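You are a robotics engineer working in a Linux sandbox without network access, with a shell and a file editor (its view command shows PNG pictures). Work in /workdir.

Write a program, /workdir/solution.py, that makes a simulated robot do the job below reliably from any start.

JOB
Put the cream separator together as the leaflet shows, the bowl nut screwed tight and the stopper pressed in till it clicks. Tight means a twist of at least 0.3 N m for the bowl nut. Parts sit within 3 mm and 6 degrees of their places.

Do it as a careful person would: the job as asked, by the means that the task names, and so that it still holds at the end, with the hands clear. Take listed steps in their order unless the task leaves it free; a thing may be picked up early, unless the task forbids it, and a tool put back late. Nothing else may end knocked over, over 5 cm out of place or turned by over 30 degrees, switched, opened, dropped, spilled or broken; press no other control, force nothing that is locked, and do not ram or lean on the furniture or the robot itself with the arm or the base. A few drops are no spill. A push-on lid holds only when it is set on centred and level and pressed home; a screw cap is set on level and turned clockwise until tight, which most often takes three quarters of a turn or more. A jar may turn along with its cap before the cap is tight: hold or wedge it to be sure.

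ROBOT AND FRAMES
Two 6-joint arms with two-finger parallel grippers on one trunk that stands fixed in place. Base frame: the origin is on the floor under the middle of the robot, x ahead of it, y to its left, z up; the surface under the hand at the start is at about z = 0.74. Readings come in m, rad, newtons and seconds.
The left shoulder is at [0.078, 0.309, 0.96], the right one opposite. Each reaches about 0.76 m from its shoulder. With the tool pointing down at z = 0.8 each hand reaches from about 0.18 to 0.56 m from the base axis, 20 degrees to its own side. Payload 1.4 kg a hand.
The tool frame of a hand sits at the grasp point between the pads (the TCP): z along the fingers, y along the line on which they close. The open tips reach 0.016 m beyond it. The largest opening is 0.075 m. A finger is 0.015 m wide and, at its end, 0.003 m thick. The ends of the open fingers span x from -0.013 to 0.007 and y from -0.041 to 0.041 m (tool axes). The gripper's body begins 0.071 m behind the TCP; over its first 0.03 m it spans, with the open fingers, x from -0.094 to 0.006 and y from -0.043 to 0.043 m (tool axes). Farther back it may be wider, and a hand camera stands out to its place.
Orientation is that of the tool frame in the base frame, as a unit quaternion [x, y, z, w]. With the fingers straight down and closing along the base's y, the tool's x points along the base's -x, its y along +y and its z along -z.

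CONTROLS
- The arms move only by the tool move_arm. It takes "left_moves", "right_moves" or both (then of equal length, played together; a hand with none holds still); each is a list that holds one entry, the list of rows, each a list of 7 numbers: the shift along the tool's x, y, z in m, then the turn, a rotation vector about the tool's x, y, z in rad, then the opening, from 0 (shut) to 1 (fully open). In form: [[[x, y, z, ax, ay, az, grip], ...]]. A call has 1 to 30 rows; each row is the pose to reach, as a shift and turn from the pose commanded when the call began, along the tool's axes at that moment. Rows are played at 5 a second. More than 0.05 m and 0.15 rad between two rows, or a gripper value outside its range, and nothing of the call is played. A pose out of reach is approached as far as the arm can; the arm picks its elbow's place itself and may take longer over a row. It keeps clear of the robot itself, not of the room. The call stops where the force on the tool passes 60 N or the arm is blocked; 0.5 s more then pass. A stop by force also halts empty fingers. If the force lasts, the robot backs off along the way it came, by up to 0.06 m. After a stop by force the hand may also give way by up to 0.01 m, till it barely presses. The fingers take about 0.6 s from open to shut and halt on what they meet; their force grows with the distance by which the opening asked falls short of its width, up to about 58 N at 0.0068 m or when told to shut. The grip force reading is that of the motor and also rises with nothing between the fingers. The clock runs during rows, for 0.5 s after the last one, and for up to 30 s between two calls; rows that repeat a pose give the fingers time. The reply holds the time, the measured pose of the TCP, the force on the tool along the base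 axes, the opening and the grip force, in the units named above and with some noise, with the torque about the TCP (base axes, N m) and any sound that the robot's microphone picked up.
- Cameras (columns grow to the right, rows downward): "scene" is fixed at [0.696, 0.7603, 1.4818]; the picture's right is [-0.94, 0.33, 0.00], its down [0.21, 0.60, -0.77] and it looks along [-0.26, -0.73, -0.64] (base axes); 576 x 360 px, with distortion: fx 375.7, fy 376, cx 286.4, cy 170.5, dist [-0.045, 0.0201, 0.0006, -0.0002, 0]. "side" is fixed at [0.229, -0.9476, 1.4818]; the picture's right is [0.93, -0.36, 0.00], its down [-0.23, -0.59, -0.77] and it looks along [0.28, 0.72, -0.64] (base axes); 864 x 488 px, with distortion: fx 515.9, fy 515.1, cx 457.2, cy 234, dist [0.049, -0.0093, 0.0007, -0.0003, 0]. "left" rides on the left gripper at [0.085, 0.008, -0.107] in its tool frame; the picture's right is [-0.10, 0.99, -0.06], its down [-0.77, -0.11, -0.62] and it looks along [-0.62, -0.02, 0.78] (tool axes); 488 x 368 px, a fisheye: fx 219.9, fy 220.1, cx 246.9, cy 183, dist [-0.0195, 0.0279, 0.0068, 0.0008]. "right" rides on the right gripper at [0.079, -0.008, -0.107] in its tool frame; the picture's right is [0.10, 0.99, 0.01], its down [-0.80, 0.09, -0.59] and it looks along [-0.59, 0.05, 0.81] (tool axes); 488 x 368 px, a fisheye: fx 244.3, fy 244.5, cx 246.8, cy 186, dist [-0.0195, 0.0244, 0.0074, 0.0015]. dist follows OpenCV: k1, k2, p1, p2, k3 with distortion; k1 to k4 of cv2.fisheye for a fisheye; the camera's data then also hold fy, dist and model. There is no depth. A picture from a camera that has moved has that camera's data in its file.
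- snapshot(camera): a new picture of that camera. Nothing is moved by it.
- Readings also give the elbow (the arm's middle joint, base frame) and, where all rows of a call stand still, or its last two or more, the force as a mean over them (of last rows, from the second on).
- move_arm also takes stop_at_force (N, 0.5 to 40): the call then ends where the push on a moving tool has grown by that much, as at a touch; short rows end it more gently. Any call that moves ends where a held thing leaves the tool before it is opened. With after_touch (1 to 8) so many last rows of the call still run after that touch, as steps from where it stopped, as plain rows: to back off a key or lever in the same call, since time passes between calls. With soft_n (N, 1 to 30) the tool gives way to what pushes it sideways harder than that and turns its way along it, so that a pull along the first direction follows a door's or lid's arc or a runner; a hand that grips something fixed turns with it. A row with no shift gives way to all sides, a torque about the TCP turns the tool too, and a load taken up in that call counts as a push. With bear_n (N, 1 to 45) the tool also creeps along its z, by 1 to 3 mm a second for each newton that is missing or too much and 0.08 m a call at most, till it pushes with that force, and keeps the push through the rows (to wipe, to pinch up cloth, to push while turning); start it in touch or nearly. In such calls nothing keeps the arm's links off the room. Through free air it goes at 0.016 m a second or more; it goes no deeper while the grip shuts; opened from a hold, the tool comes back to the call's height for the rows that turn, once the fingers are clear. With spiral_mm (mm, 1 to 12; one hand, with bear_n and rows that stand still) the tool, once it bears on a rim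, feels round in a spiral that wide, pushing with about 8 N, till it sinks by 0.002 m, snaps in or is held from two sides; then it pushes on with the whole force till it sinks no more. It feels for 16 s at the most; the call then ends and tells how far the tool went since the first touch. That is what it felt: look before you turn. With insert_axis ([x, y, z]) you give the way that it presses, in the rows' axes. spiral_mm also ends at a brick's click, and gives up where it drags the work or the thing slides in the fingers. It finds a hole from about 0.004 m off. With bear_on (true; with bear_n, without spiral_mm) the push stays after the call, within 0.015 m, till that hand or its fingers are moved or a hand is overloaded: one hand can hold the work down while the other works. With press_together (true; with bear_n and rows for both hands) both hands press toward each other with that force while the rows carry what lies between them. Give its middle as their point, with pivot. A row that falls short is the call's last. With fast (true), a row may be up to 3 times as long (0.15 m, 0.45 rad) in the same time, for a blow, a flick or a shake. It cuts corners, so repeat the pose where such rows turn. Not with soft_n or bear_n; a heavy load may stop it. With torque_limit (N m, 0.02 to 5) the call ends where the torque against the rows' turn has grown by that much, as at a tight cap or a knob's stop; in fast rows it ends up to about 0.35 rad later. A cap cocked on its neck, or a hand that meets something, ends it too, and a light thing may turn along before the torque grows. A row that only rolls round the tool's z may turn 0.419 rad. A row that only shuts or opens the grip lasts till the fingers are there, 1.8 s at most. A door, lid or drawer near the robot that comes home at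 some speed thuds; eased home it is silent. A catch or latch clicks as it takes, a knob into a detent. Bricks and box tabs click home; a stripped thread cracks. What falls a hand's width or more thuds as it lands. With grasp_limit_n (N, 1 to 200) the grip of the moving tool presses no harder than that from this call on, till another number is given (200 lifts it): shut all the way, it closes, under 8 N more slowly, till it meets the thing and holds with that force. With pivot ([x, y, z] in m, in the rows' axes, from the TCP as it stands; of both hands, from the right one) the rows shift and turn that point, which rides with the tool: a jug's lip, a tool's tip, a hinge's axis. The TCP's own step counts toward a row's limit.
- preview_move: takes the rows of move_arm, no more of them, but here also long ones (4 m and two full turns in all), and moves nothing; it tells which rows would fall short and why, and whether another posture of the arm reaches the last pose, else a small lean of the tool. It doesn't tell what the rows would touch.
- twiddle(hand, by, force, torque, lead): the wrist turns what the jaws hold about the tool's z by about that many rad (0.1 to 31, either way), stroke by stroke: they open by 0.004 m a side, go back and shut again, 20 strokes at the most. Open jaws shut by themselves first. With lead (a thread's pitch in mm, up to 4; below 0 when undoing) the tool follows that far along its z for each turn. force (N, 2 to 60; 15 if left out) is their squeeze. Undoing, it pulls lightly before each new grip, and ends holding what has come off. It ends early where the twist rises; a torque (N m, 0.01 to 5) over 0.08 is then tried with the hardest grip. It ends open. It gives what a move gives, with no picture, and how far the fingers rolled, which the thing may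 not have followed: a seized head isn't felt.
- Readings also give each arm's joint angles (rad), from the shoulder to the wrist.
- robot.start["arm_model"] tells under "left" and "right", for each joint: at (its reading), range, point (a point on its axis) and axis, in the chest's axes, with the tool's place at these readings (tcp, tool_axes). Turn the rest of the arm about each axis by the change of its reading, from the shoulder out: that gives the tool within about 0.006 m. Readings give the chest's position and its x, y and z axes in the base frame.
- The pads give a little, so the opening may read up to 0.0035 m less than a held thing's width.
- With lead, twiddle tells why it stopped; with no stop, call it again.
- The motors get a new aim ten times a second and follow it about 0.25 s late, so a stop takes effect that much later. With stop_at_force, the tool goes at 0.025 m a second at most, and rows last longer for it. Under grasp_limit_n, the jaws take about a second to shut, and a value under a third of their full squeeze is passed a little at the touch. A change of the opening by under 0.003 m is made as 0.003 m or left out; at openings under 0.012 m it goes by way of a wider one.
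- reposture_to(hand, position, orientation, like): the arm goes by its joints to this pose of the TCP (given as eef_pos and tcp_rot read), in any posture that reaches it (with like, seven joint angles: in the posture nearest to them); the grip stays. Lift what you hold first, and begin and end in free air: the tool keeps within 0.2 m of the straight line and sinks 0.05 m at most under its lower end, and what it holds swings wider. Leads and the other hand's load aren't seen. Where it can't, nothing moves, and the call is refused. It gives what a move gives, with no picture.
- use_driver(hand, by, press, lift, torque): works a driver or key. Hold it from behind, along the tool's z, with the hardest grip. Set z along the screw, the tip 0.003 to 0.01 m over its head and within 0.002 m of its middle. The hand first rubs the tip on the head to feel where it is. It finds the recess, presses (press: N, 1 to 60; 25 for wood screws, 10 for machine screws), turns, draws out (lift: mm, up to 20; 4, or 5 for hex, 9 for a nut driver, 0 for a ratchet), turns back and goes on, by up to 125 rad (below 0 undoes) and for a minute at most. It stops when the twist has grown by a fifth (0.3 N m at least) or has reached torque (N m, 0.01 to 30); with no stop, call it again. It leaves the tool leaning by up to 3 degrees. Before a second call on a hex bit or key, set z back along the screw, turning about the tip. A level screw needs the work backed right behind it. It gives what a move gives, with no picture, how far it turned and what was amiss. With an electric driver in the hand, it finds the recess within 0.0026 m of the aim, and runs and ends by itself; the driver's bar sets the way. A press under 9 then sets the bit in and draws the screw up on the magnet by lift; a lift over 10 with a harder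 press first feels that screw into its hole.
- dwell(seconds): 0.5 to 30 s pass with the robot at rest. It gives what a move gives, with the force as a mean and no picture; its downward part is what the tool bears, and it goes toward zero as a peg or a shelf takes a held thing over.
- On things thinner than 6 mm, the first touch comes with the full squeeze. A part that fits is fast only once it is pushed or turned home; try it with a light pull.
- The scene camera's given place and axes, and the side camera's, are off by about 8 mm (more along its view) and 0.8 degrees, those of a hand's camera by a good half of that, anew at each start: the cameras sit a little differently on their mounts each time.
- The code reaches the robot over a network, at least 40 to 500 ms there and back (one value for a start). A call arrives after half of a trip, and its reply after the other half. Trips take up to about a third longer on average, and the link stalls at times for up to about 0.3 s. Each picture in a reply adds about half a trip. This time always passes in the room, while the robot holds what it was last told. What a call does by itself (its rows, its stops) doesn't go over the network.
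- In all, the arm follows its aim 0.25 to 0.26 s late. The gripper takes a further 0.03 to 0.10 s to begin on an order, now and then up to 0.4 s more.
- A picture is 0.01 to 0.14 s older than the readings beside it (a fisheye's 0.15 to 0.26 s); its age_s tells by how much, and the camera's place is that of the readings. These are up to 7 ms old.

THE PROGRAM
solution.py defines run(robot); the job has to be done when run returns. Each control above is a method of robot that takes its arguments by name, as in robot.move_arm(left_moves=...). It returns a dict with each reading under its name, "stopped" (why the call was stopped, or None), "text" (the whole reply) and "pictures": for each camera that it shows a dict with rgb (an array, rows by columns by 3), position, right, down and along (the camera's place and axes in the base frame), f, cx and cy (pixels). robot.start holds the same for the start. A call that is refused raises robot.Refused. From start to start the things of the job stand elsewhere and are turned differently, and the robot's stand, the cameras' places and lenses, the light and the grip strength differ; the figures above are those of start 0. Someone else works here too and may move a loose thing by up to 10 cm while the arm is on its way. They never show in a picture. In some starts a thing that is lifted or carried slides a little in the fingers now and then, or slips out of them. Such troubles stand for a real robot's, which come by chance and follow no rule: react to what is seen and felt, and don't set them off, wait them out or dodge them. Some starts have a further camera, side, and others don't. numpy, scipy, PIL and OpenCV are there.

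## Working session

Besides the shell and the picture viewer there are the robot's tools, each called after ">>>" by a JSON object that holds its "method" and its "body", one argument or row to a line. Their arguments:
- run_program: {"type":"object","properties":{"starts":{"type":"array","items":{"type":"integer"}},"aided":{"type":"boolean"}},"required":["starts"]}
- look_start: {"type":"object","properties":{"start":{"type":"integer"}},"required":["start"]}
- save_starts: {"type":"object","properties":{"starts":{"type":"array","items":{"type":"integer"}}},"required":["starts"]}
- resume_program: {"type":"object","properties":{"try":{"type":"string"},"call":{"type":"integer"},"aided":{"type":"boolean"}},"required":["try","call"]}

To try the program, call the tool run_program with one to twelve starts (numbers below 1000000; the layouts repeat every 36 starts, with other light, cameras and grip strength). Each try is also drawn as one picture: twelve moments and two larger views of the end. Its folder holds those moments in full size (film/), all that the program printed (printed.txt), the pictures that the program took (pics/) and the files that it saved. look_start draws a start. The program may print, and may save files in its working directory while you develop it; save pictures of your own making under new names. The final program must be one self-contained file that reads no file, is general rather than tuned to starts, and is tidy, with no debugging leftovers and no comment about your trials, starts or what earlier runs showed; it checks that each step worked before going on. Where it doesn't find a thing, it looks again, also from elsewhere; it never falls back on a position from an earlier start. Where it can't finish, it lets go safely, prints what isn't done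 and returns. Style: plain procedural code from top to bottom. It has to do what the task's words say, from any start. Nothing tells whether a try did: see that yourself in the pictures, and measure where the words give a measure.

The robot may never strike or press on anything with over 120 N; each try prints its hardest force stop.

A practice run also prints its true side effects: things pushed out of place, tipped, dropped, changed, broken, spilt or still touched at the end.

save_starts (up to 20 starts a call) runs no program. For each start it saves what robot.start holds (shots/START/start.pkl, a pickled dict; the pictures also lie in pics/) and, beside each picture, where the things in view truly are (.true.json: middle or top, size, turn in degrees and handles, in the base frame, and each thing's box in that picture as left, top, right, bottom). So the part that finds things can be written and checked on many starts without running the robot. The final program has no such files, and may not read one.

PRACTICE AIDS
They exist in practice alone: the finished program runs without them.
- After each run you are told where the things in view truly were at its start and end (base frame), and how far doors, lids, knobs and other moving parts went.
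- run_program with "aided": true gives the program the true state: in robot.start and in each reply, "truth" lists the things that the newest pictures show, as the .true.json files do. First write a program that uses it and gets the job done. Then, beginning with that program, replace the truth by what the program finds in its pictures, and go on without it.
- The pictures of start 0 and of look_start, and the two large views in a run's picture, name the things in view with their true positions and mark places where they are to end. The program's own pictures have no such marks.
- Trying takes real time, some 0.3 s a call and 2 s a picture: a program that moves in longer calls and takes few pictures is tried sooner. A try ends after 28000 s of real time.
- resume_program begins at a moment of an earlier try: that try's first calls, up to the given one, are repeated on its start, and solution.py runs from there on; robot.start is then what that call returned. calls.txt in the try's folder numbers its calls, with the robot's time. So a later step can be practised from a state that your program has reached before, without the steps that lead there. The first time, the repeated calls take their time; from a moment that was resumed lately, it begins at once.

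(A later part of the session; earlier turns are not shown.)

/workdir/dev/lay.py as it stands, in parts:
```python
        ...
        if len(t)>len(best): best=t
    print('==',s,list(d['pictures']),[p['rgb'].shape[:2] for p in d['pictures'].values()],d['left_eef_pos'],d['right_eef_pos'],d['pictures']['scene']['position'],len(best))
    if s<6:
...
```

View /workdir/pics/a.png

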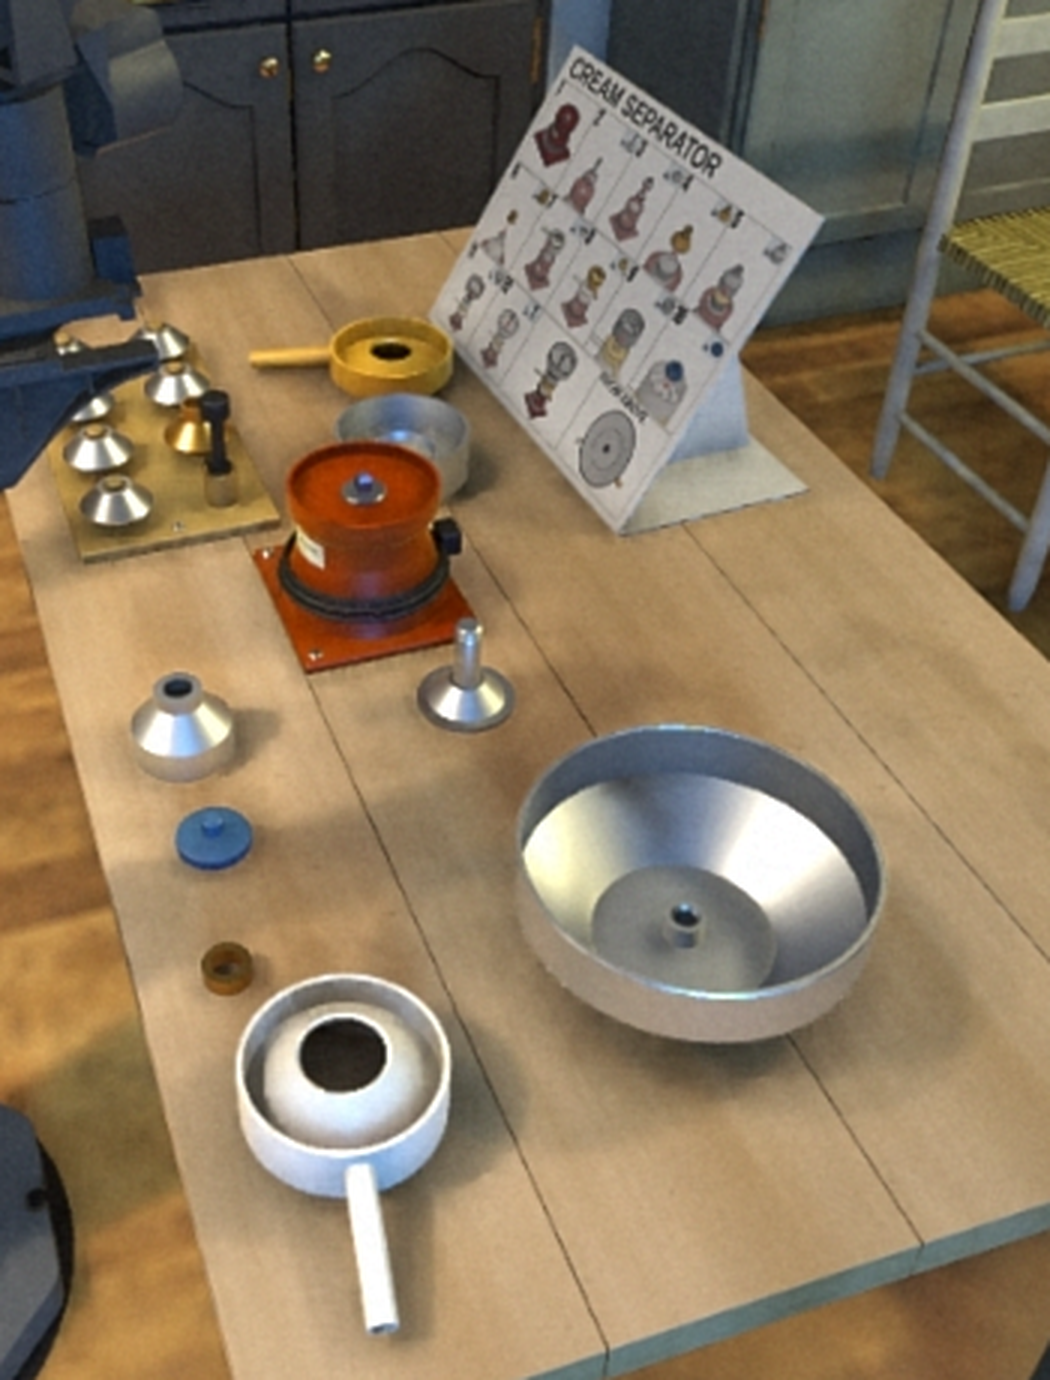

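View /workdir/pics/b.png

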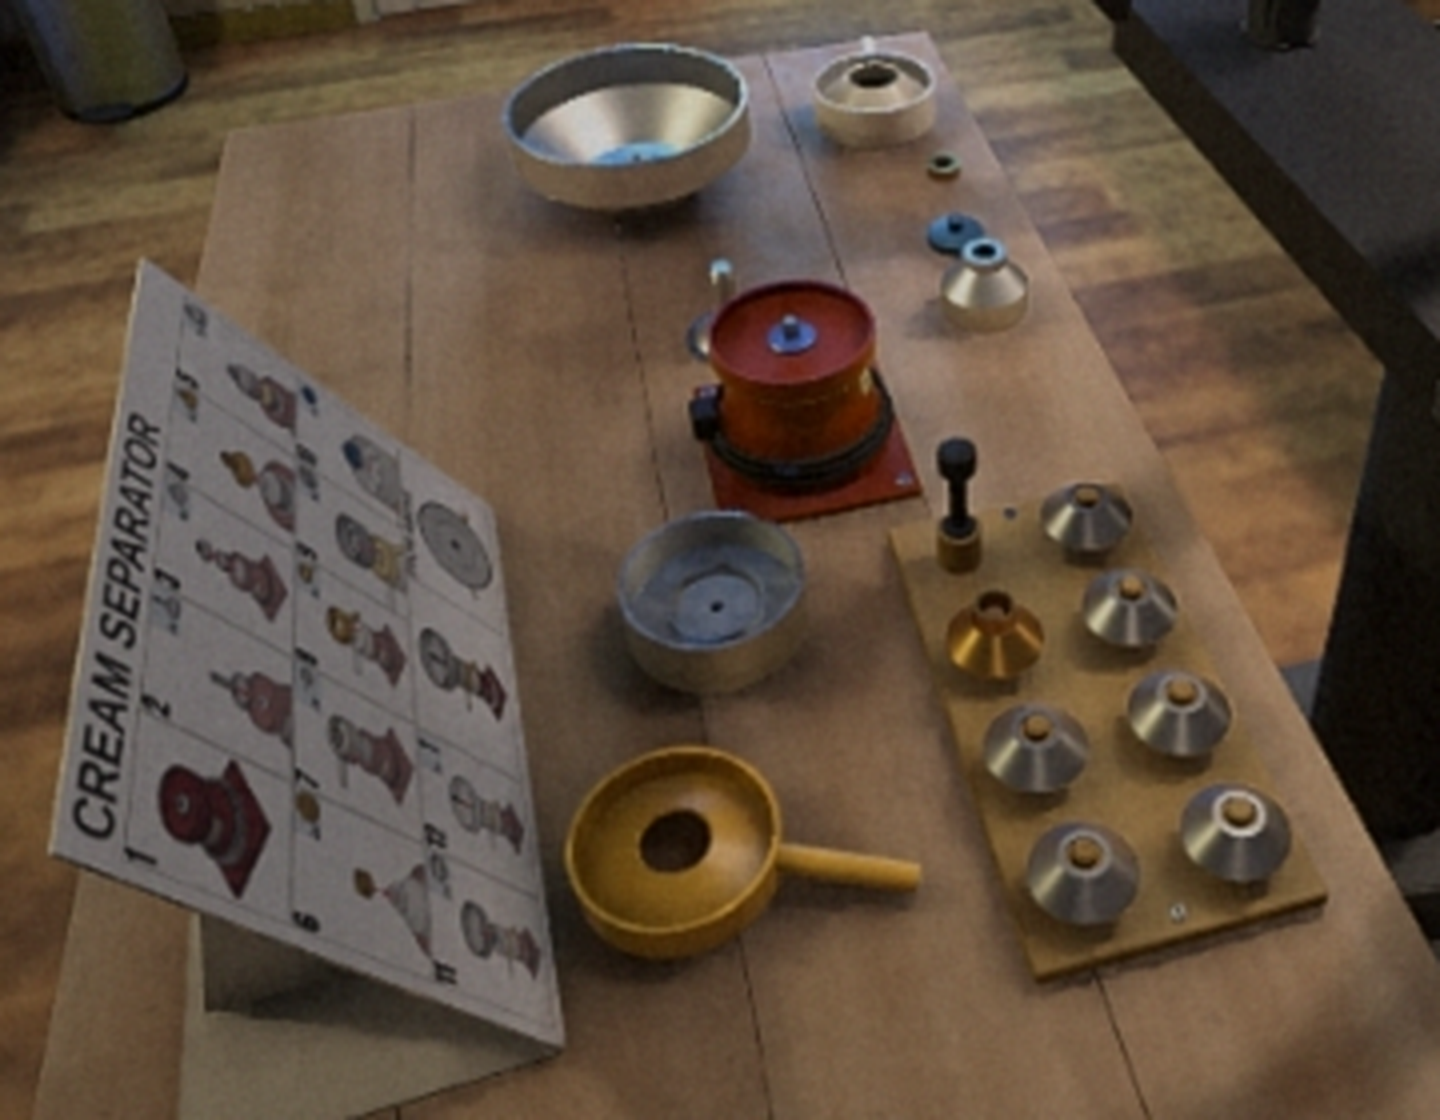

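```bash
cd /workdir && cat > dev/common.py <<'E'
import json,glob,pickle,numpy as np,cv2
def load(s): return pickle.load(open(f'/workdir/shots/{s}/start.pkl','rb'))
def truth(s):
    best=[]
    for f in glob.glob(f'/workdir/shots/{s}/pics/*.true.json'):
        t=json.load(open(f))['things']
        if len(t)>len(best): best=t
    return best
def proj(p,P):
    P=np.asarray(P,float); sh=P.shape[:-1]
    R=np.array([p['right'],p['down'],p['along']]); c=(P.reshape(-1,3)-np.array(p['position']))@R.T
    d=p['dist']
    if p['model']=='fisheye':
        r=np.hypot(c[:,0],c[:,1])+1e-12; t=np.arctan2(r,c[:,2]); t2=t*t
        td=t*(1+t2*(d[0]+t2*(d[1]+t2*(d[2]+t2*d[3]))))
        x=c[:,0]/r*td; y=c[:,1]/r*td
    else:
        a=c[:,0]/c[:,2]; b=c[:,1]/c[:,2]; r2=a*a+b*b
        k=1+r2*(d[0]+r2*(d[1]+r2*d[4]))
        x=a*k+2*d[2]*a*b+d[3]*(r2+2*a*a); y=b*k+d[2]*(r2+2*b*b)+2*d[3]*a*b
    return np.stack([x*p['f']+p['cx'],y*p['fy']+p['cy']],-1).reshape(sh+(2,))
def top(p,z,x0=0.1,x1=1.0,y0=-0.7,y1=0.7,res=0.0025):
    X,Y=np.meshgrid(np.arange(x1,x0,-res),np.arange(y1,y0,-res),indexing='ij')
    uv=proj(p,np.stack([X,Y,X*0+z],-1)).astype(np.float32)
    return cv2.remap(p['rgb'],uv[...,0],uv[...,1],cv2.INTER_CUBIC)
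def save(n,im): cv2.imwrite('/workdir/pics/'+n,np.ascontiguousarray(im[...,::-1]) if im.ndim==3 else im)
def sheet(ims,cols):
    h=max(i.shape[0] for i in ims); w=max(i.shape[1] for i in ims)
    rows=(len(ims)+cols-1)//cols
    o=np.zeros((rows*h,cols*w,3),np.uint8)
    for k,i in enumerate(ims):
        o[k//cols*h:k//cols*h+i.shape[0],k%cols*w:k%cols*w+i.shape[1]]=i
    return o
def label(im,t):
    im=np.ascontiguousarray(im); cv2.putText(im,str(t),(4,16),0,0.55,(0,0,0),3); cv2.putText(im,str(t),(4,16),0,0.55,(0,255,0),1); return im
E
cd dev && python3 -c "
from common import *
for k in range(3):
    ims=[label(load(s)['pictures']['scene']['rgb'],s) for s in range(k*12,k*12+12)]
    save(f'sheet{k}.png',sheet(ims,3))
"
```

```text
(no output)
```

View /workdir/pics/sheet0.png

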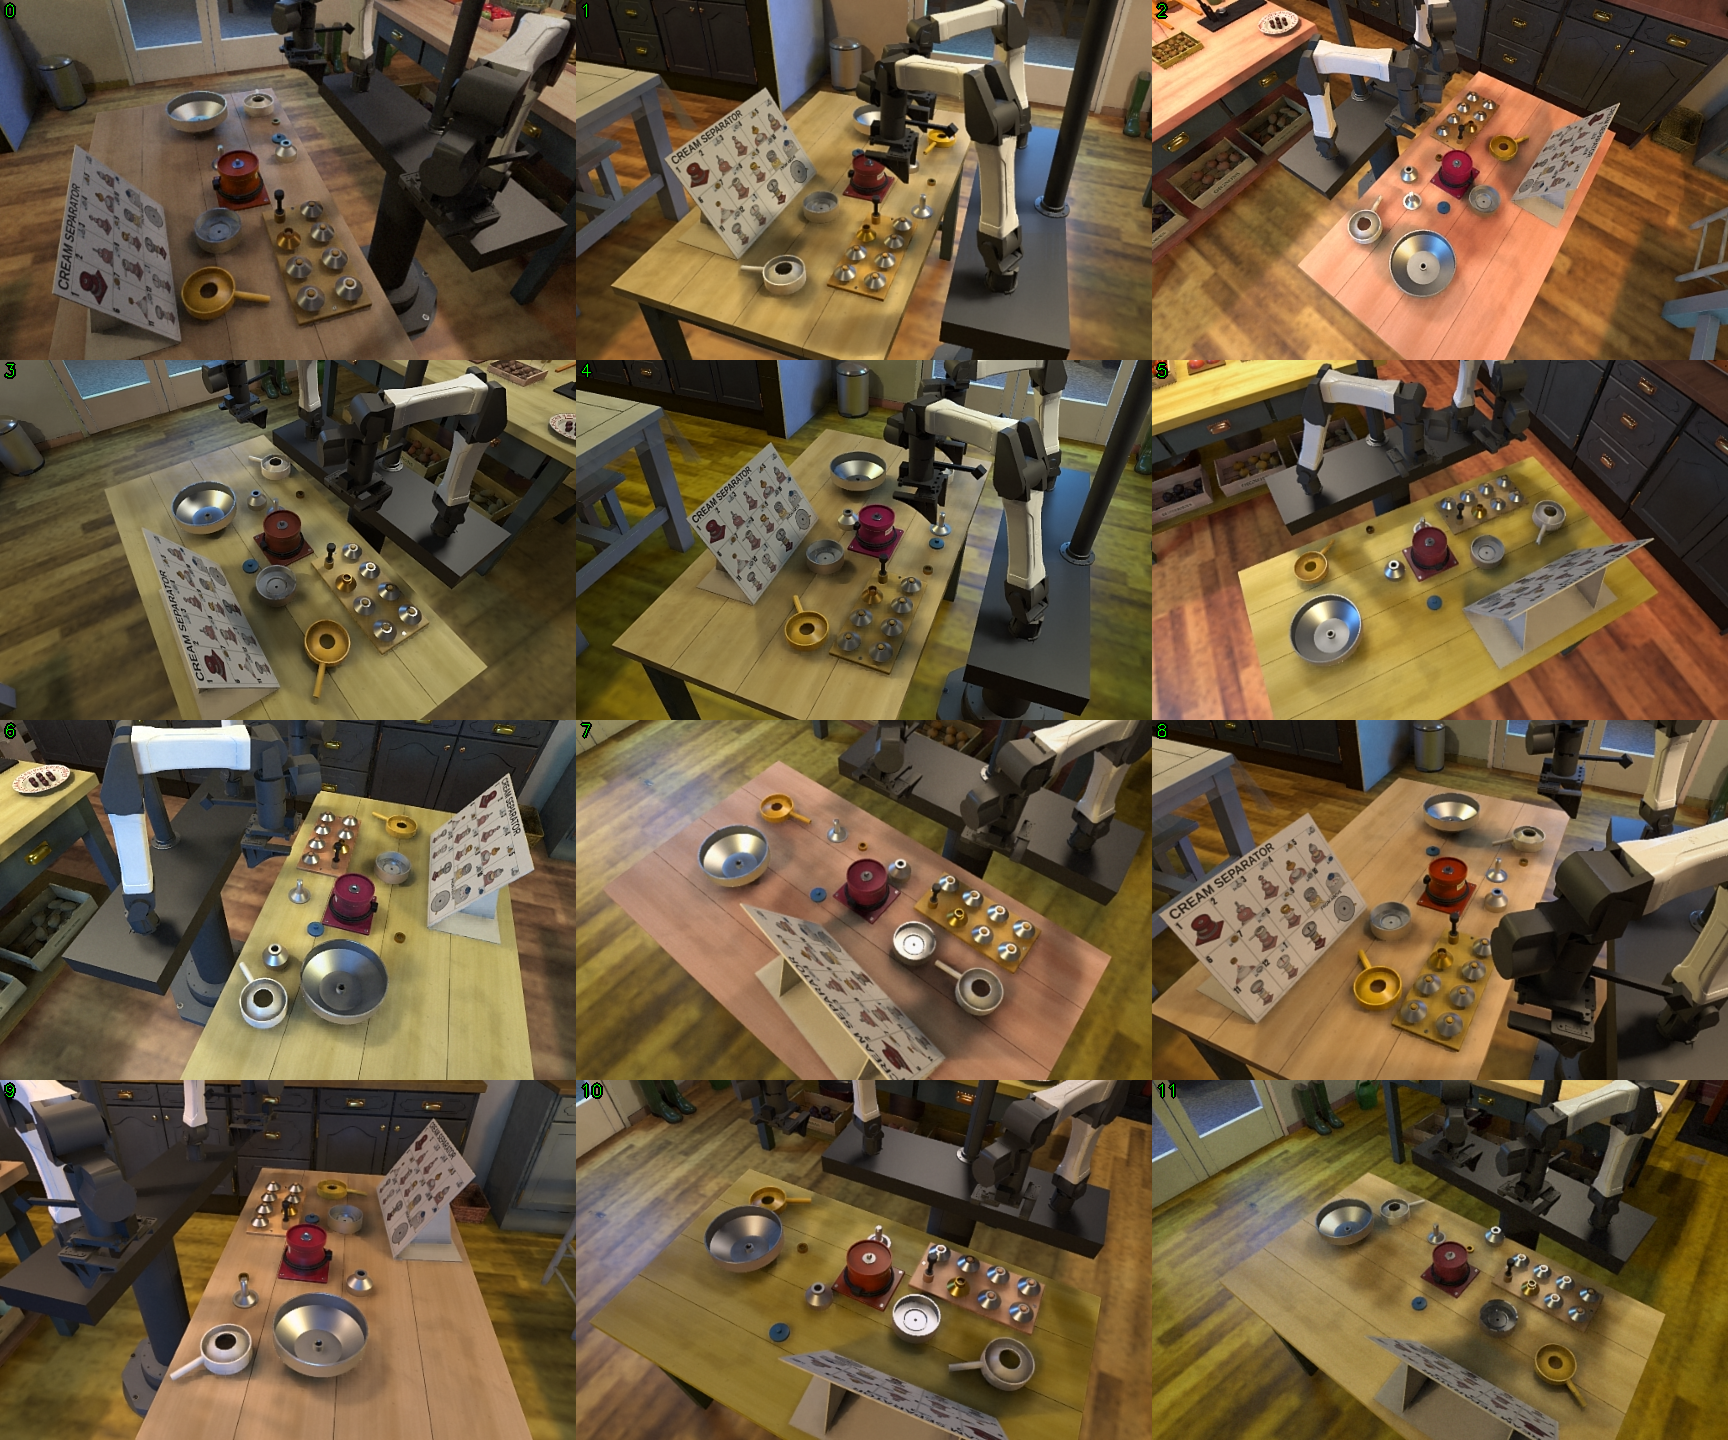

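View /workdir/pics/sheet1.png

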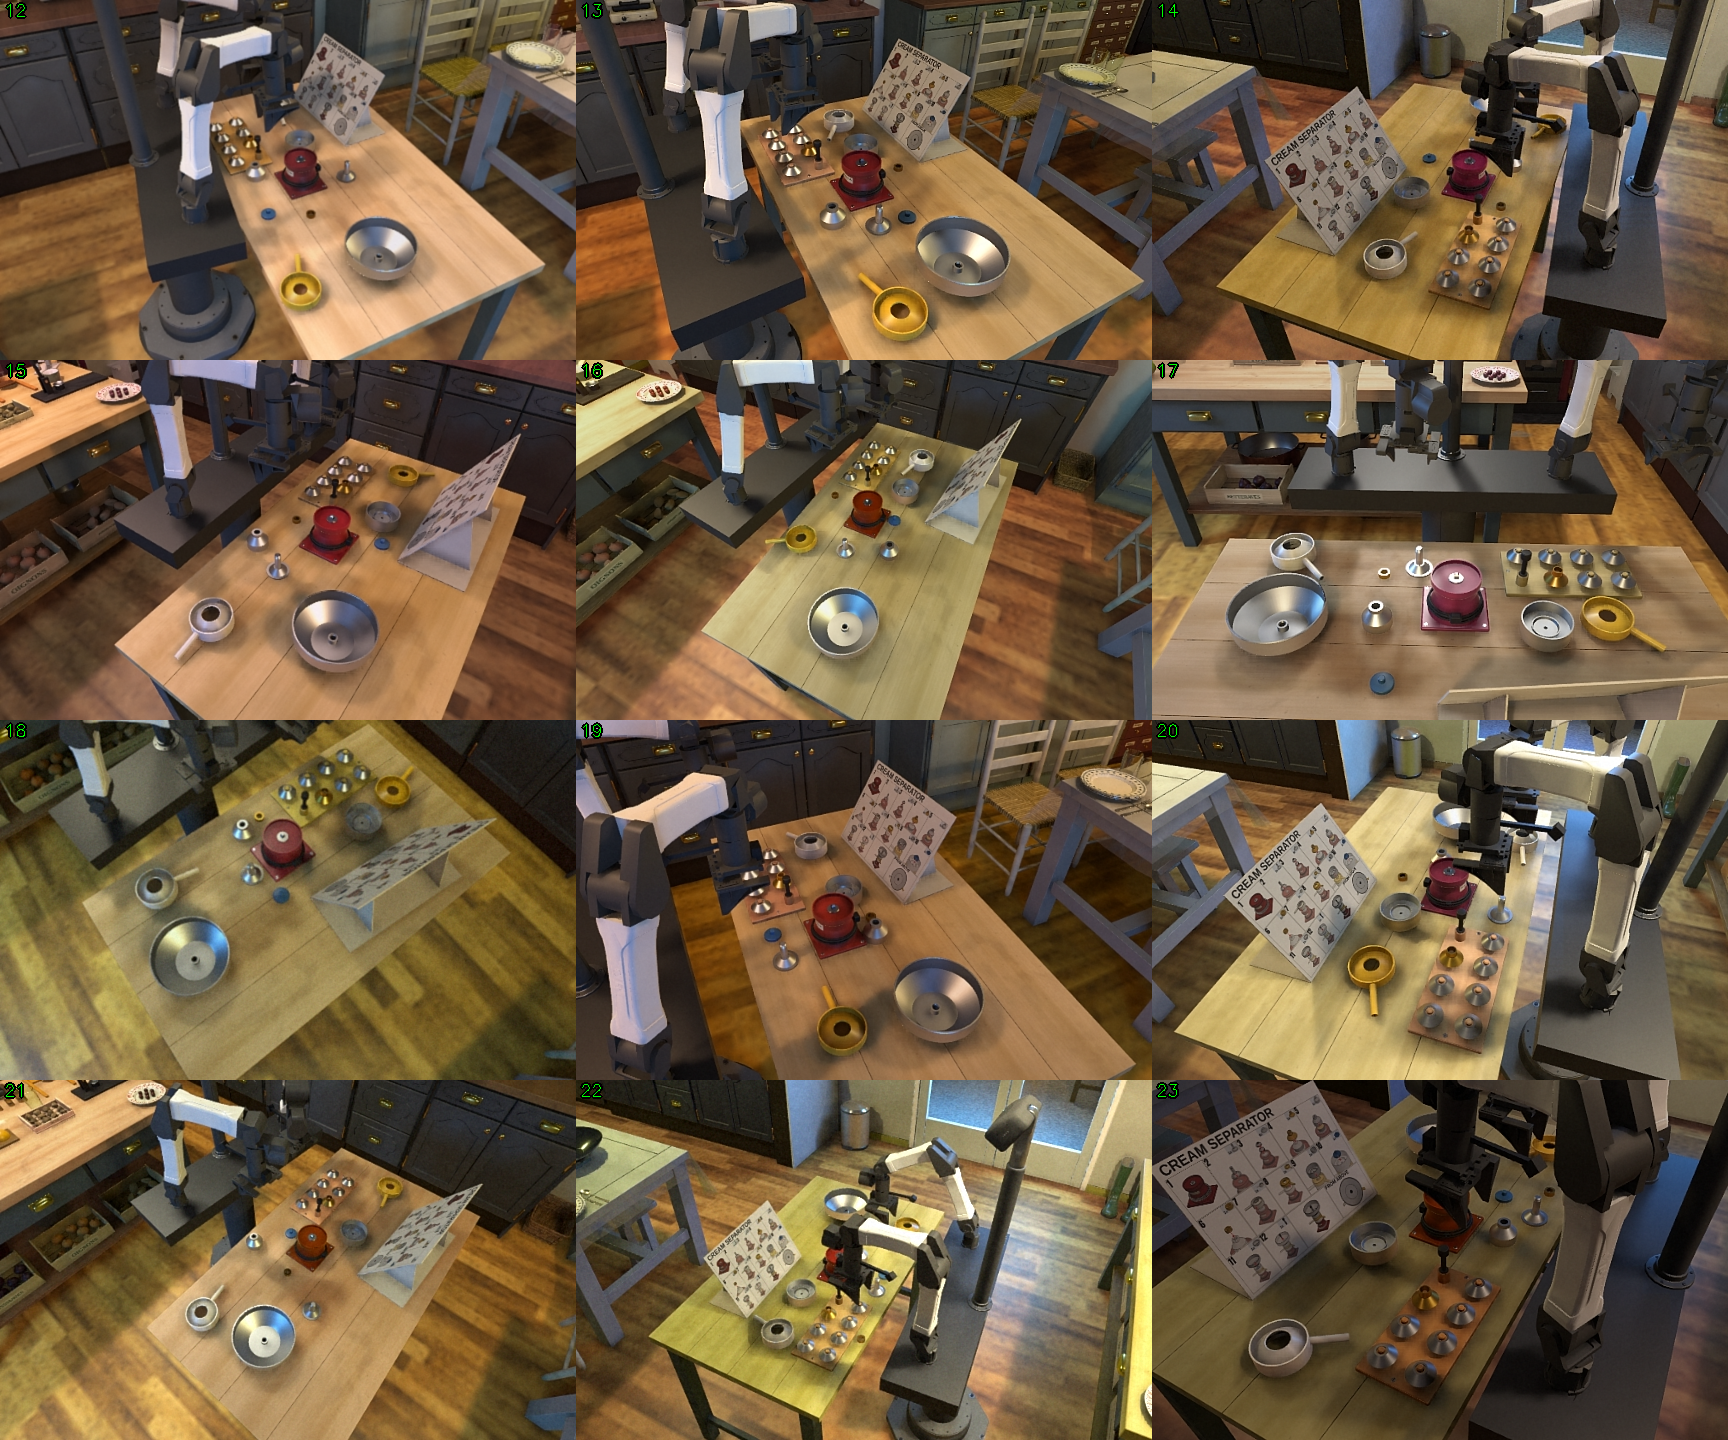

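View /workdir/runs/002_start1/pics/000_side.png

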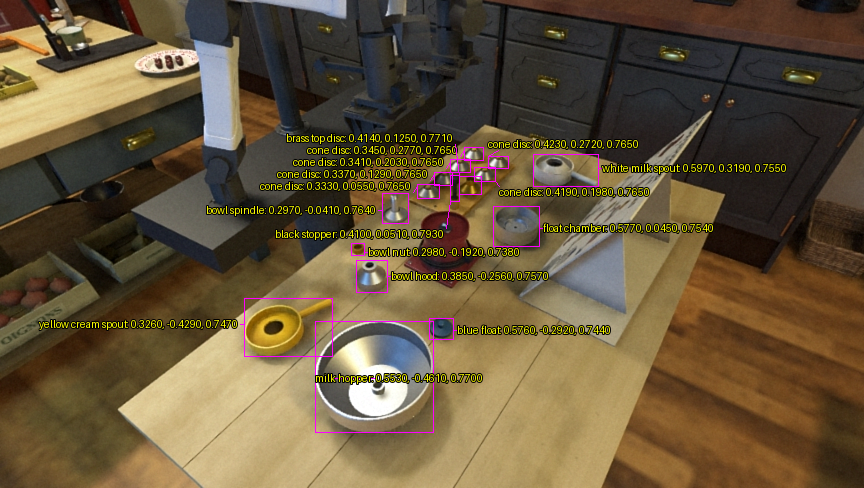

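```bash
cd /workdir/dev && cat >> common.py <<'E'
def rays(p,uv):
    uv=np.asarray(uv,float); sh=uv.shape[:-1]; uv=uv.reshape(-1,2)
    x=(uv[:,0]-p['cx'])/p['f']; y=(uv[:,1]-p['cy'])/p['fy']; d=np.asarray(p['dist'],float)
    if p['model']=='fisheye':
        td=np.hypot(x,y)+1e-12; t=td.copy()
        for _ in range(10):
            t2=t*t
            t-=(t*(1+t2*(d[0]+t2*(d[1]+t2*(d[2]+t2*d[3]))))-td)/(1+t2*(3*d[0]+t2*(5*d[1]+t2*(7*d[2]+t2*9*d[3]))))
        c=np.stack([x/td*np.sin(t),y/td*np.sin(t),np.cos(t)],-1)
    else:
        u=cv2.undistortPoints(np.stack([x,y],-1)[:,None],np.eye(3),d)[:,0]
        c=np.c_[u,np.ones(len(u))]; c/=np.linalg.norm(c,axis=1)[:,None]
    return (c@np.array([p['right'],p['down'],p['along']])).reshape(sh+(3,))
def tri(obs):
    A=np.zeros((3,3)); b=np.zeros(3)
    for p,uv in obs:
        d=rays(p,uv); M=np.eye(3)-np.outer(d,d); A+=M; b+=M@np.array(p['position'])
    return np.linalg.solve(A,b)
def onplane(p,uv,z):
    d=rays(p,uv); o=np.array(p['position']); return o+d*((z-o[2])/d[...,2:3])
np.set_printoptions(precision=4,suppress=True,linewidth=200)
E
python3 -c "
from common import *
d=load(0)['pictures']
a=np.array([(50,853),(142,260),(497,515),(563,1045),(791,322),(957,447),(985,248)])/4+[40,80]
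b=np.array([(574,47),(822,220),(620,530),(428,315),(365,478),(215,398),(178,685)])/3+[330,20]
for i,j in zip(a,b): print(tri([(d['scene'],i),(d['side'],j)]))
import collections
D=collections.defaultdict(list)
for s in range(36):
    for t in truth(s): D[t['name']].append(t['centre']+t['size']+[t['tilt'],t['foot_top_z'][0],t['yaw']])
for k,v in D.items():
    v=np.array(v); 
    r=np.minimum(np.hypot(v[:,0]-.06,v[:,1]-.3),np.hypot(v[:,0]-.06,v[:,1]+.3))
    print(k,len(v),'\n  ',v.min(0),'\n  ',v.max(0),' reach',r.min().round(3),r.max().round(3))
h=np.array(D['milk hopper'])[:,3]
print(h/0.2)
for k,v in D.items():
    v=np.array(v)
    if len(v)==36: print(k,(v[:,3:6]/h[:,None]*200).mean(0),(v[:,3:6]/h[:,None]*200).std(0))
for s in range(0,36,3):
    p=load(s)['pictures']
    print([ (c,p[c]['f']) for c in p])
"

```

```text
[0.9249 0.3513 0.9865]
[ 0.9239 -0.0532  0.9866]
[ 0.7807 -0.0482  0.7381]
[0.781  0.3513 0.7402]
[ 0.5585 -0.0508  0.8467]
[0.49   0.1046 0.844 ]
[ 0.3799 -0.1611  0.7917]
bowl spindle 36 
   [   0.267   -0.308    0.763    0.063    0.063    0.063    0.       0.731 -140.   ] 
   [  0.689   0.037   0.785   0.074   0.074   0.074   0.      0.75  178.   ]  reach 0.243 0.65
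cone disc 216 
   [  0.212  -0.019   0.763   0.054   0.054   0.016   0.      0.755 -97.   ] 
   [  0.542   0.459   0.785   0.063   0.063   0.018   0.      0.776 -83.   ]  reach 0.163 0.485
brass top disc 36 
   [  0.308   0.052   0.769   0.054   0.054   0.028   0.      0.755 -97.   ] 
   [  0.526   0.306   0.792   0.063   0.063   0.033   0.      0.776 -83.   ]  reach 0.288 0.476
bowl hood 36 
   [   0.241   -0.327    0.756    0.062    0.062    0.049    0.       0.731 -166.   ] 
   [  0.725   0.041   0.777   0.072   0.072   0.057   0.      0.75  155.   ]  reach 0.214 0.667
white milk spout 36 
   [   0.226   -0.537    0.753    0.169    0.102    0.044    0.       0.731 -179.   ] 
   [  0.631   0.472   0.774   0.198   0.119   0.052   0.      0.75  165.   ]  reach 0.188 0.579
yellow cream spout 36 
   [   0.235   -0.526    0.745    0.17     0.102    0.028    0.       0.731 -166.   ] 
   [  0.676   0.506   0.765   0.198   0.119   0.032   0.      0.75  155.   ]  reach 0.198 0.616
float chamber 36 
   [   0.473   -0.114    0.752    0.102    0.102    0.043    0.       0.731 -178.   ] 
   [  0.684   0.296   0.773   0.119   0.119   0.05    0.      0.75  122.   ]  reach 0.441 0.649
blue float 36 
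   [   0.225   -0.361    0.742    0.044    0.044    0.022    0.       0.731 -179.   ] 
   [  0.711   0.191   0.762   0.052   0.052   0.026   0.      0.75  163.   ]  reach 0.176 0.652
milk hopper 36 
   [   0.444   -0.577    0.769    0.185    0.185    0.075    0.       0.731 -178.   ] 
   [  0.711  -0.186   0.791   0.216   0.216   0.088   0.      0.75  180.   ]  reach 0.418 0.671
bowl nut 36 
   [   0.234   -0.378    0.737    0.027    0.027    0.011    0.       0.731 -172.   ] 
   [  0.671   0.241   0.756   0.031   0.031   0.013   0.      0.75  163.   ]  reach 0.207 0.654
black stopper 36 
   [  0.316  -0.028   0.792   0.022   0.022   0.077   0.      0.753 -97.   ] 
   [  0.517   0.23    0.817   0.026   0.026   0.09    0.      0.774 -83.   ]  reach 0.318 0.488
[1.04  0.925 1.035 1.05  0.96  0.995 0.975 0.945 0.94  0.975 1.075 0.955 0.95  1.035 0.965 0.96  0.965 0.975 1.08  0.975 1.025 0.97  1.01  0.95  1.005 1.02  0.955 1.07  0.97  1.07  0.96  0.95  0.93
 0.965 1.035 1.08 ]
bowl spindle [67.963 67.963 67.963] [0.3199 0.3199 0.3199]
brass top disc [58.0611 58.0611 30.0822] [0.3054 0.3054 0.2895]
bowl hood [66.9571 66.9571 52.9927] [0.2981 0.2981 0.2758]
white milk spout [183.1035 109.9582  48.0422] [0.4198 0.3175 0.2972]
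yellow cream spout [183.3798 109.9582  29.9421] [0.3332 0.3175 0.2704]
float chamber [109.9582 109.9582  46.0569] [0.3175 0.3175 0.2957]
blue float [48.0422 48.0422 23.9759] [0.2972 0.2972 0.2552]
milk hopper [200.     200.      81.0571] [0.     0.     0.3059]
bowl nut [28.9912 28.9912 11.9749] [0.2575 0.2575 0.3464]
black stopper [23.9759 23.9759 83.0468] [0.2552 0.2552 0.2982]
[('scene', 375.7), ('right', 244.3), ('left', 219.9), ('side', 515.9)]
[('scene', 331.5), ('right', 233.9), ('left', 219.5), ('side', 654.0)]
[('scene', 353.2), ('right', 228.0), ('left', 216.8), ('side', 489.7)]
[('scene', 386.0), ('right', 204.7), ('left', 242.3), ('side', 516.5)]
[('scene', 475.9), ('right', 226.6), ('left', 230.8), ('side', 509.3)]
[('scene', 371.7), ('right', 241.0), ('left', 235.3), ('side', 676.3)]
[('scene', 387.3), ('right', 244.1), ('left', 219.9), ('side', 656.4)]
[('scene', 301.0), ('right', 244.3), ('left', 222.7), ('side', 496.8)]
[('scene', 383.7), ('right', 236.5), ('left', 245.1), ('side', 597.3)]
[('scene', 370.3), ('right', 224.0), ('left', 233.9), ('side', 561.6)]
[('scene', 380.9), ('right', 250.2), ('left', 231.0), ('side', 656.4)]
[('scene', 435.0), ('right', 243.8), ('left', 231.4), ('side', 510.7)]
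```

```bash
cd /workdir/dev && cat > xlib.py <<'E'
import time, pickle
import numpy as np, cv2
from scipy.spatial.transform import Rotation as Rot
np.set_printoptions(precision=4,suppress=True,linewidth=200)
G={}
LOG=[]
def rv(v): return Rot.from_rotvec(v).as_matrix()
def vr(R): return Rot.from_matrix(R).as_rotvec()
DOWN=np.diag([-1.,1,-1])
def orient(yaw,pitch=0.,roll=0.):
    return rv([0,0,yaw])@rv([0,-pitch,0])@rv([roll,0,0])@DOWN
def setup(robot):
    G['robot']=robot; G['last']=robot.start; G['t']=time.time()
    for h in('left','right'):
        G[h]=dict(p=np.array(robot.start[h+'_eef_pos']),R=Rot.from_quat(robot.start[h+'_tcp_rot']).as_matrix(),g=1.0)
    LOG.append(('start',{},robot.start,None))
def call(name,**k):
    t=time.time()
    r=getattr(G['robot'],name)(**k)
    if 'left_eef_pos' in r: G['last']=r
    LOG.append((name,k,dict(r),{h:dict(G[h]) for h in('left','right')}))
    G['dt']=time.time()-t
    return r
def pose(h):
    r=G['last']; return np.array(r[h+'_eef_pos']),Rot.from_quat(r[h+'_tcp_rot']).as_matrix()
def move(h,p=None,R=None,g=None,step=0.04,astep=0.14,hold=0,**k):
    c=G[h]
    p=c['p'] if p is None else np.array(p,float); R=c['R'] if R is None else R; g=c['g'] if g is None else g
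    while True:
        d=c['R'].T@(p-c['p']); a=vr(c['R'].T@R)
        n=int(max(1,np.ceil(np.linalg.norm(d)/step),np.ceil(np.linalg.norm(a)/astep)))
        m=min(n,30-hold)
        rows=[list(map(float,np.r_[d*i/n,a*i/n,g])) for i in range(1,m+1)]
        rows+=[rows[-1]]*hold
        c['p']=c['p']+c['R']@d*m/n; c['R']=c['R']@rv(a*m/n); c['g']=g
        r=call('move_arm',**{h+'_moves':[rows]},**k)
        if m==n or r['stopped']: return r
def report(h,t=''):
    p,R=pose(h); r=G['last']
    print(t,len(LOG)-1,'t',r['clock'],'p',p,'err mm',(p-G[h]['p'])*1e3,'deg',np.degrees(vr(R@G[h]['R'].T)),'F',r[h+'_contact_force'],'T',r[h+'_torque'],'w',r[h+'_grip_width'],r[h+'_finger_force'],'q',r[h+'_joint angles'],r['stopped'],'dt %.1f'%G['dt'],list(r.get('pictures',{})))
def dump():
    pickle.dump(LOG,open('log.pkl','wb'))
E
cat > x1.py <<'E'
def run(robot):
    setup(robot)
    print([m for m in dir(robot) if not m.startswith('_')])
    T={t['name']:t for t in robot.start['truth']} if isinstance(robot.start['truth'],list) else None
    print(robot.start['truth'])
    r=move('left',[0.33,0.25,1.02],orient(0,0.2)); print(r['text']); print(r.keys()); report('left')
    r=call('snapshot',camera='left'); print(r['text'],r.keys(),G['dt'])
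    r=call('snapshot',camera='scene'); print(G['dt'])
    r=call('dwell',seconds=1); print(r['text'],G['dt'])
    r=call('preview_move',left_moves=[[[0,0,-0.3,0,0,0,1]]]); print(r,G['dt'])
    x0=T['black stopper']['centre'][0]+0.285
    for y,u in [(0.33,0.23),(0.2,0.23),(0.07,0.23),(0.07,0.12),(0.2,0.12),(0.33,0.12)]:
        P=np.array([x0+u*0.5,y,0.747+u*0.866])
        R=orient(0,0.85)
        cam=P+0.19*np.array([-0.866,0,0.5])
        move('left',cam-R@[0.083,0,-0.107],R); report('left')
    dump()
E
cat xlib.py x1.py > ../solution.py
python3 -c "
from common import *
d=load(3)['pictures']
save('a.png',np.hstack([top(d['scene'],0.747),top(d['side'],0.747)]))
"
```

```text
(no output)
```

View /workdir/pics/a.png

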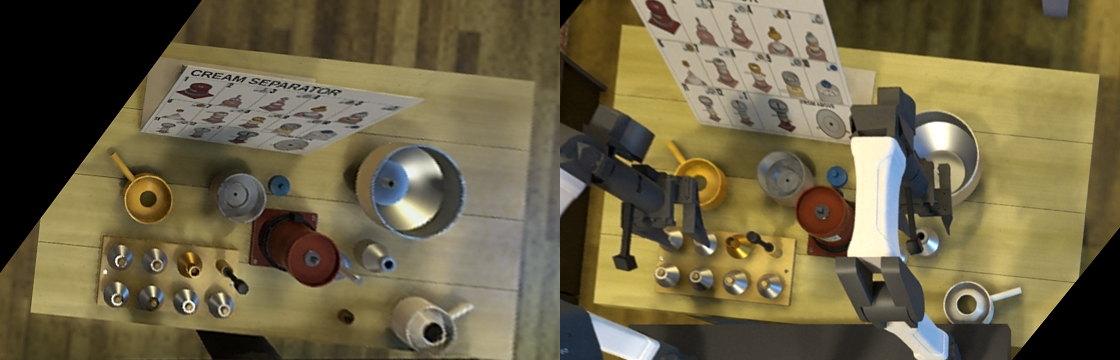

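```bash
cd /workdir/dev && python3 - <<'E'
s=open('x1.py').read()
a=s.index("    x0=T[")
s=s[:a]+'''    ya=np.radians(-6); Z=rv([0,0,ya])
    for y,u in [(0.34,0.22),(0.25,0.22),(0.16,0.22),(0.07,0.22),(0.07,0.13),(0.16,0.13),(0.25,0.13),(0.34,0.13)]:
        P=np.array([0.62,-0.055,0.747])+Z@[u*0.5,y,u*0.866]
        R=orient(ya,0.8)
        cam=P+0.18*Z@np.array([-0.866,0,0.5])
        move('left',cam-R@[0.083,0,-0.107],R); report('left')
    dump()
'''
open('x1.py','w').write(s)
E
cat xlib.py x1.py > ../solution.py
```

```text
(no output)
```

>>> {"method": "run_program", "body": {
  "starts": [3],
  "aided": true
}}

```text
start 3: the program ran to its end; ended at 13 s after 13 calls; force stops 0; side effects: none; picture: runs/004_start3/film.png
truly, at the start (base frame, m): bowl spindle middle [0.357, -0.136, 0.783], turned 57.0 degrees; cone disc middle [0.302, 0.41, 0.784], turned -96.0 degrees; cone disc middle [0.293, 0.327, 0.784], turned -96.0 degrees; cone disc middle [0.285, 0.244, 0.784], turned -96.0 degrees; cone disc middle [0.276, 0.16, 0.784], turned -96.0 degrees; cone disc middle [0.39, 0.401, 0.784], turned -96.0 degrees; cone disc middle [0.381, 0.318, 0.784], turned -96.0 degrees; brass top disc middle [0.372, 0.234, 0.79], turned -96.0 degrees; bowl hood middle [0.385, -0.218, 0.775], turned 140.0 degrees; white milk spout middle [0.237, -0.363, 0.773], turned -70.0 degrees; yellow cream spout middle [0.559, 0.357, 0.763], turned 38.0 degrees; float chamber middle [0.537, 0.12, 0.772], turned 63.0 degrees; blue float middle [0.554, 0.004, 0.76], turned -130.0 degrees; milk hopper middle [0.563, -0.259, 0.79], turned -175.0 degrees; bowl nut middle [0.234, -0.158, 0.754], turned 88.0 degrees; black stopper middle [0.363, 0.151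, 0.816], turned -96.0 degrees
truly, at the end (base frame, m): bowl spindle middle [0.357, -0.136, 0.783], turned 57.0 degrees; cone disc middle [0.302, 0.41, 0.784], turned -96.0 degrees; cone disc middle [0.293, 0.327, 0.784], turned -96.0 degrees; cone disc middle [0.285, 0.244, 0.784], turned -96.0 degrees; cone disc middle [0.276, 0.16, 0.784], turned -96.0 degrees; cone disc middle [0.39, 0.401, 0.784], turned -96.0 degrees; cone disc middle [0.381, 0.318, 0.784], turned -96.0 degrees; brass top disc middle [0.372, 0.234, 0.79], turned -96.0 degrees; bowl hood middle [0.385, -0.218, 0.775], turned 140.0 degrees; white milk spout middle [0.237, -0.363, 0.773], turned -70.0 degrees; yellow cream spout middle [0.559, 0.357, 0.763], turned 38.0 degrees; float chamber middle [0.537, 0.12, 0.772], turned 63.0 degrees; blue float middle [0.554, 0.004, 0.76], turned -130.0 degrees; milk hopper middle [0.563, -0.259, 0.79], turned -175.0 degrees; bowl nut middle [0.234, -0.158, 0.754], turned 88.0 degrees; black stopper middle [0.363, 0.151, 0.816], turned -96.0 degrees
'centre': [0.537, 0.12, 0.772], 'size': [0.115, 0.115, 0.048], 'yaw': 63.0, 'tilt': 0, 'foot_top_z': [0.747, 0.796]}, {'name': 'blue float', 'centre': [0.554, 0.004, 0.76], 'size': [0.05, 0.05, 0.025], 'yaw': -130.0, 'tilt': 0, 'foot_top_z': [0.747, 0.773]}, {'name': 'milk hopper', 'centre': [0.563, -0.259, 0.79], 'size': [0.21, 0.21, 0.085], 'yaw': -175.0, 'tilt': 0, 'foot_top_z': [0.747, 0.832]}, {'name': 'bowl nut', 'centre': [0.234, -0.158, 0.754], 'size': [0.03, 0.03, 0.013], 'yaw': 88.0, 'tilt': 0, 'foot_top_z': [0.747, 0.76]}, {'name': 'black stopper', 'centre': [0.363, 0.151, 0.816], 'size': [0.025, 0.025, 0.087], 'yaw': -96.0, 'tilt': 0, 'foot_top_z': [0.772, 0.859]}], 'pictures': {}} 0.09720396995544434
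 6 t 5.2 p [0.6203 0.2654 1.0088] err mm [-123.4575   -8.4654   -3.7129] deg [ 0.5645 10.8679  1.8661] F [-2.6, -0.1, 0.0] T [0.0, -0.09, 0.02] w 0.0749 0.0 q [0.059, 0.993, 0.0, 0.291, 1.244, 1.559, -0.007] None dt 1.2 []
 7 t 6.5 p [0.6149 0.2061 1.0091] err mm [-119.4499   21.7416   -3.4129] deg [ 0.4789 10.3995  1.7189] F [2.3, -0.3, -1.7] T [0.0, 0.04, -0.03] w 0.0749 0.0 q [0.176, 1.009, 0.0, 0.26, 1.255, 1.621, 0.087] None dt 0.7 []
 8 t 7.3 p [0.6109 0.1875 1.0125] err mm [-114.0424   92.6486   -0.0129] deg [0.3411 9.79   1.6753] F [-4.4, 0.6, -1.6] T [-0.03, -0.04, -0.01] w 0.0749 0.0 q [0.215, 0.976, 0.0, 0.314, 1.227, 1.644, 0.119] None dt 0.7 []
 9 t 8.0 p [0.6081 0.1673 1.0119] err mm [-107.4348  161.9555   -0.6129] deg [0.2745 9.6838 1.5268] F [-0.2, 1.2, 0.6] T [-0.02, -0.01, -0.05] w 0.0749 0.1 q [0.255, 1.005, 0.0, 0.262, 1.25, 1.667, 0.15] None dt 0.4 []
 10 t 9.2 p [0.5522 0.1715 0.9438] err mm [-118.5813  161.4518    9.2271] deg [0.2555 9.322  1.5282] F [8.3, -1.6, 1.7] T [0.0, 0.11, -0.06] w 0.0749 0.1 q [0.278, 0.522, 0.0, 1.389, 0.602, 1.681, 0.169] None dt 0.6 []
 11 t 10.4 p [0.5567 0.2631 0.9378] err mm [-123.4889  163.5448    3.2271] deg [ 0.4599 10.0377  1.7203] F [-0.3, -0.2, 1.1] T [0.09, 0.11, 0.08] w 0.0749 0.1 q [0.072, 0.487, 0.0, 1.463, 0.567, 1.564, 0.003] None dt 0.6 []
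 12 t 11.5 p [0.5641 0.3517 0.9406] err mm [-125.4965  162.6378    6.0271] deg [0.4353 9.5671 1.7234] F [-7.8, -1.4, -2.5] T [0.04, -0.06, 0.05] w 0.0749 0.1 q [-0.129, 0.52, 0.0, 1.403, 0.595, 1.445, -0.161] None dt 0.6 []
 13 t 12.7 p [0.5714 0.4413 0.941 ] err mm [-127.604   162.7308    6.4271] deg [0.4799 9.5643 1.6179] F [-1.8, -0.8, -0.7] T [0.04, -0.02, 0.02] w 0.0749 0.1 q [-0.318, 0.644, 0.0, 1.201, 0.702, 1.337, -0.318] None dt 0.6 []
```

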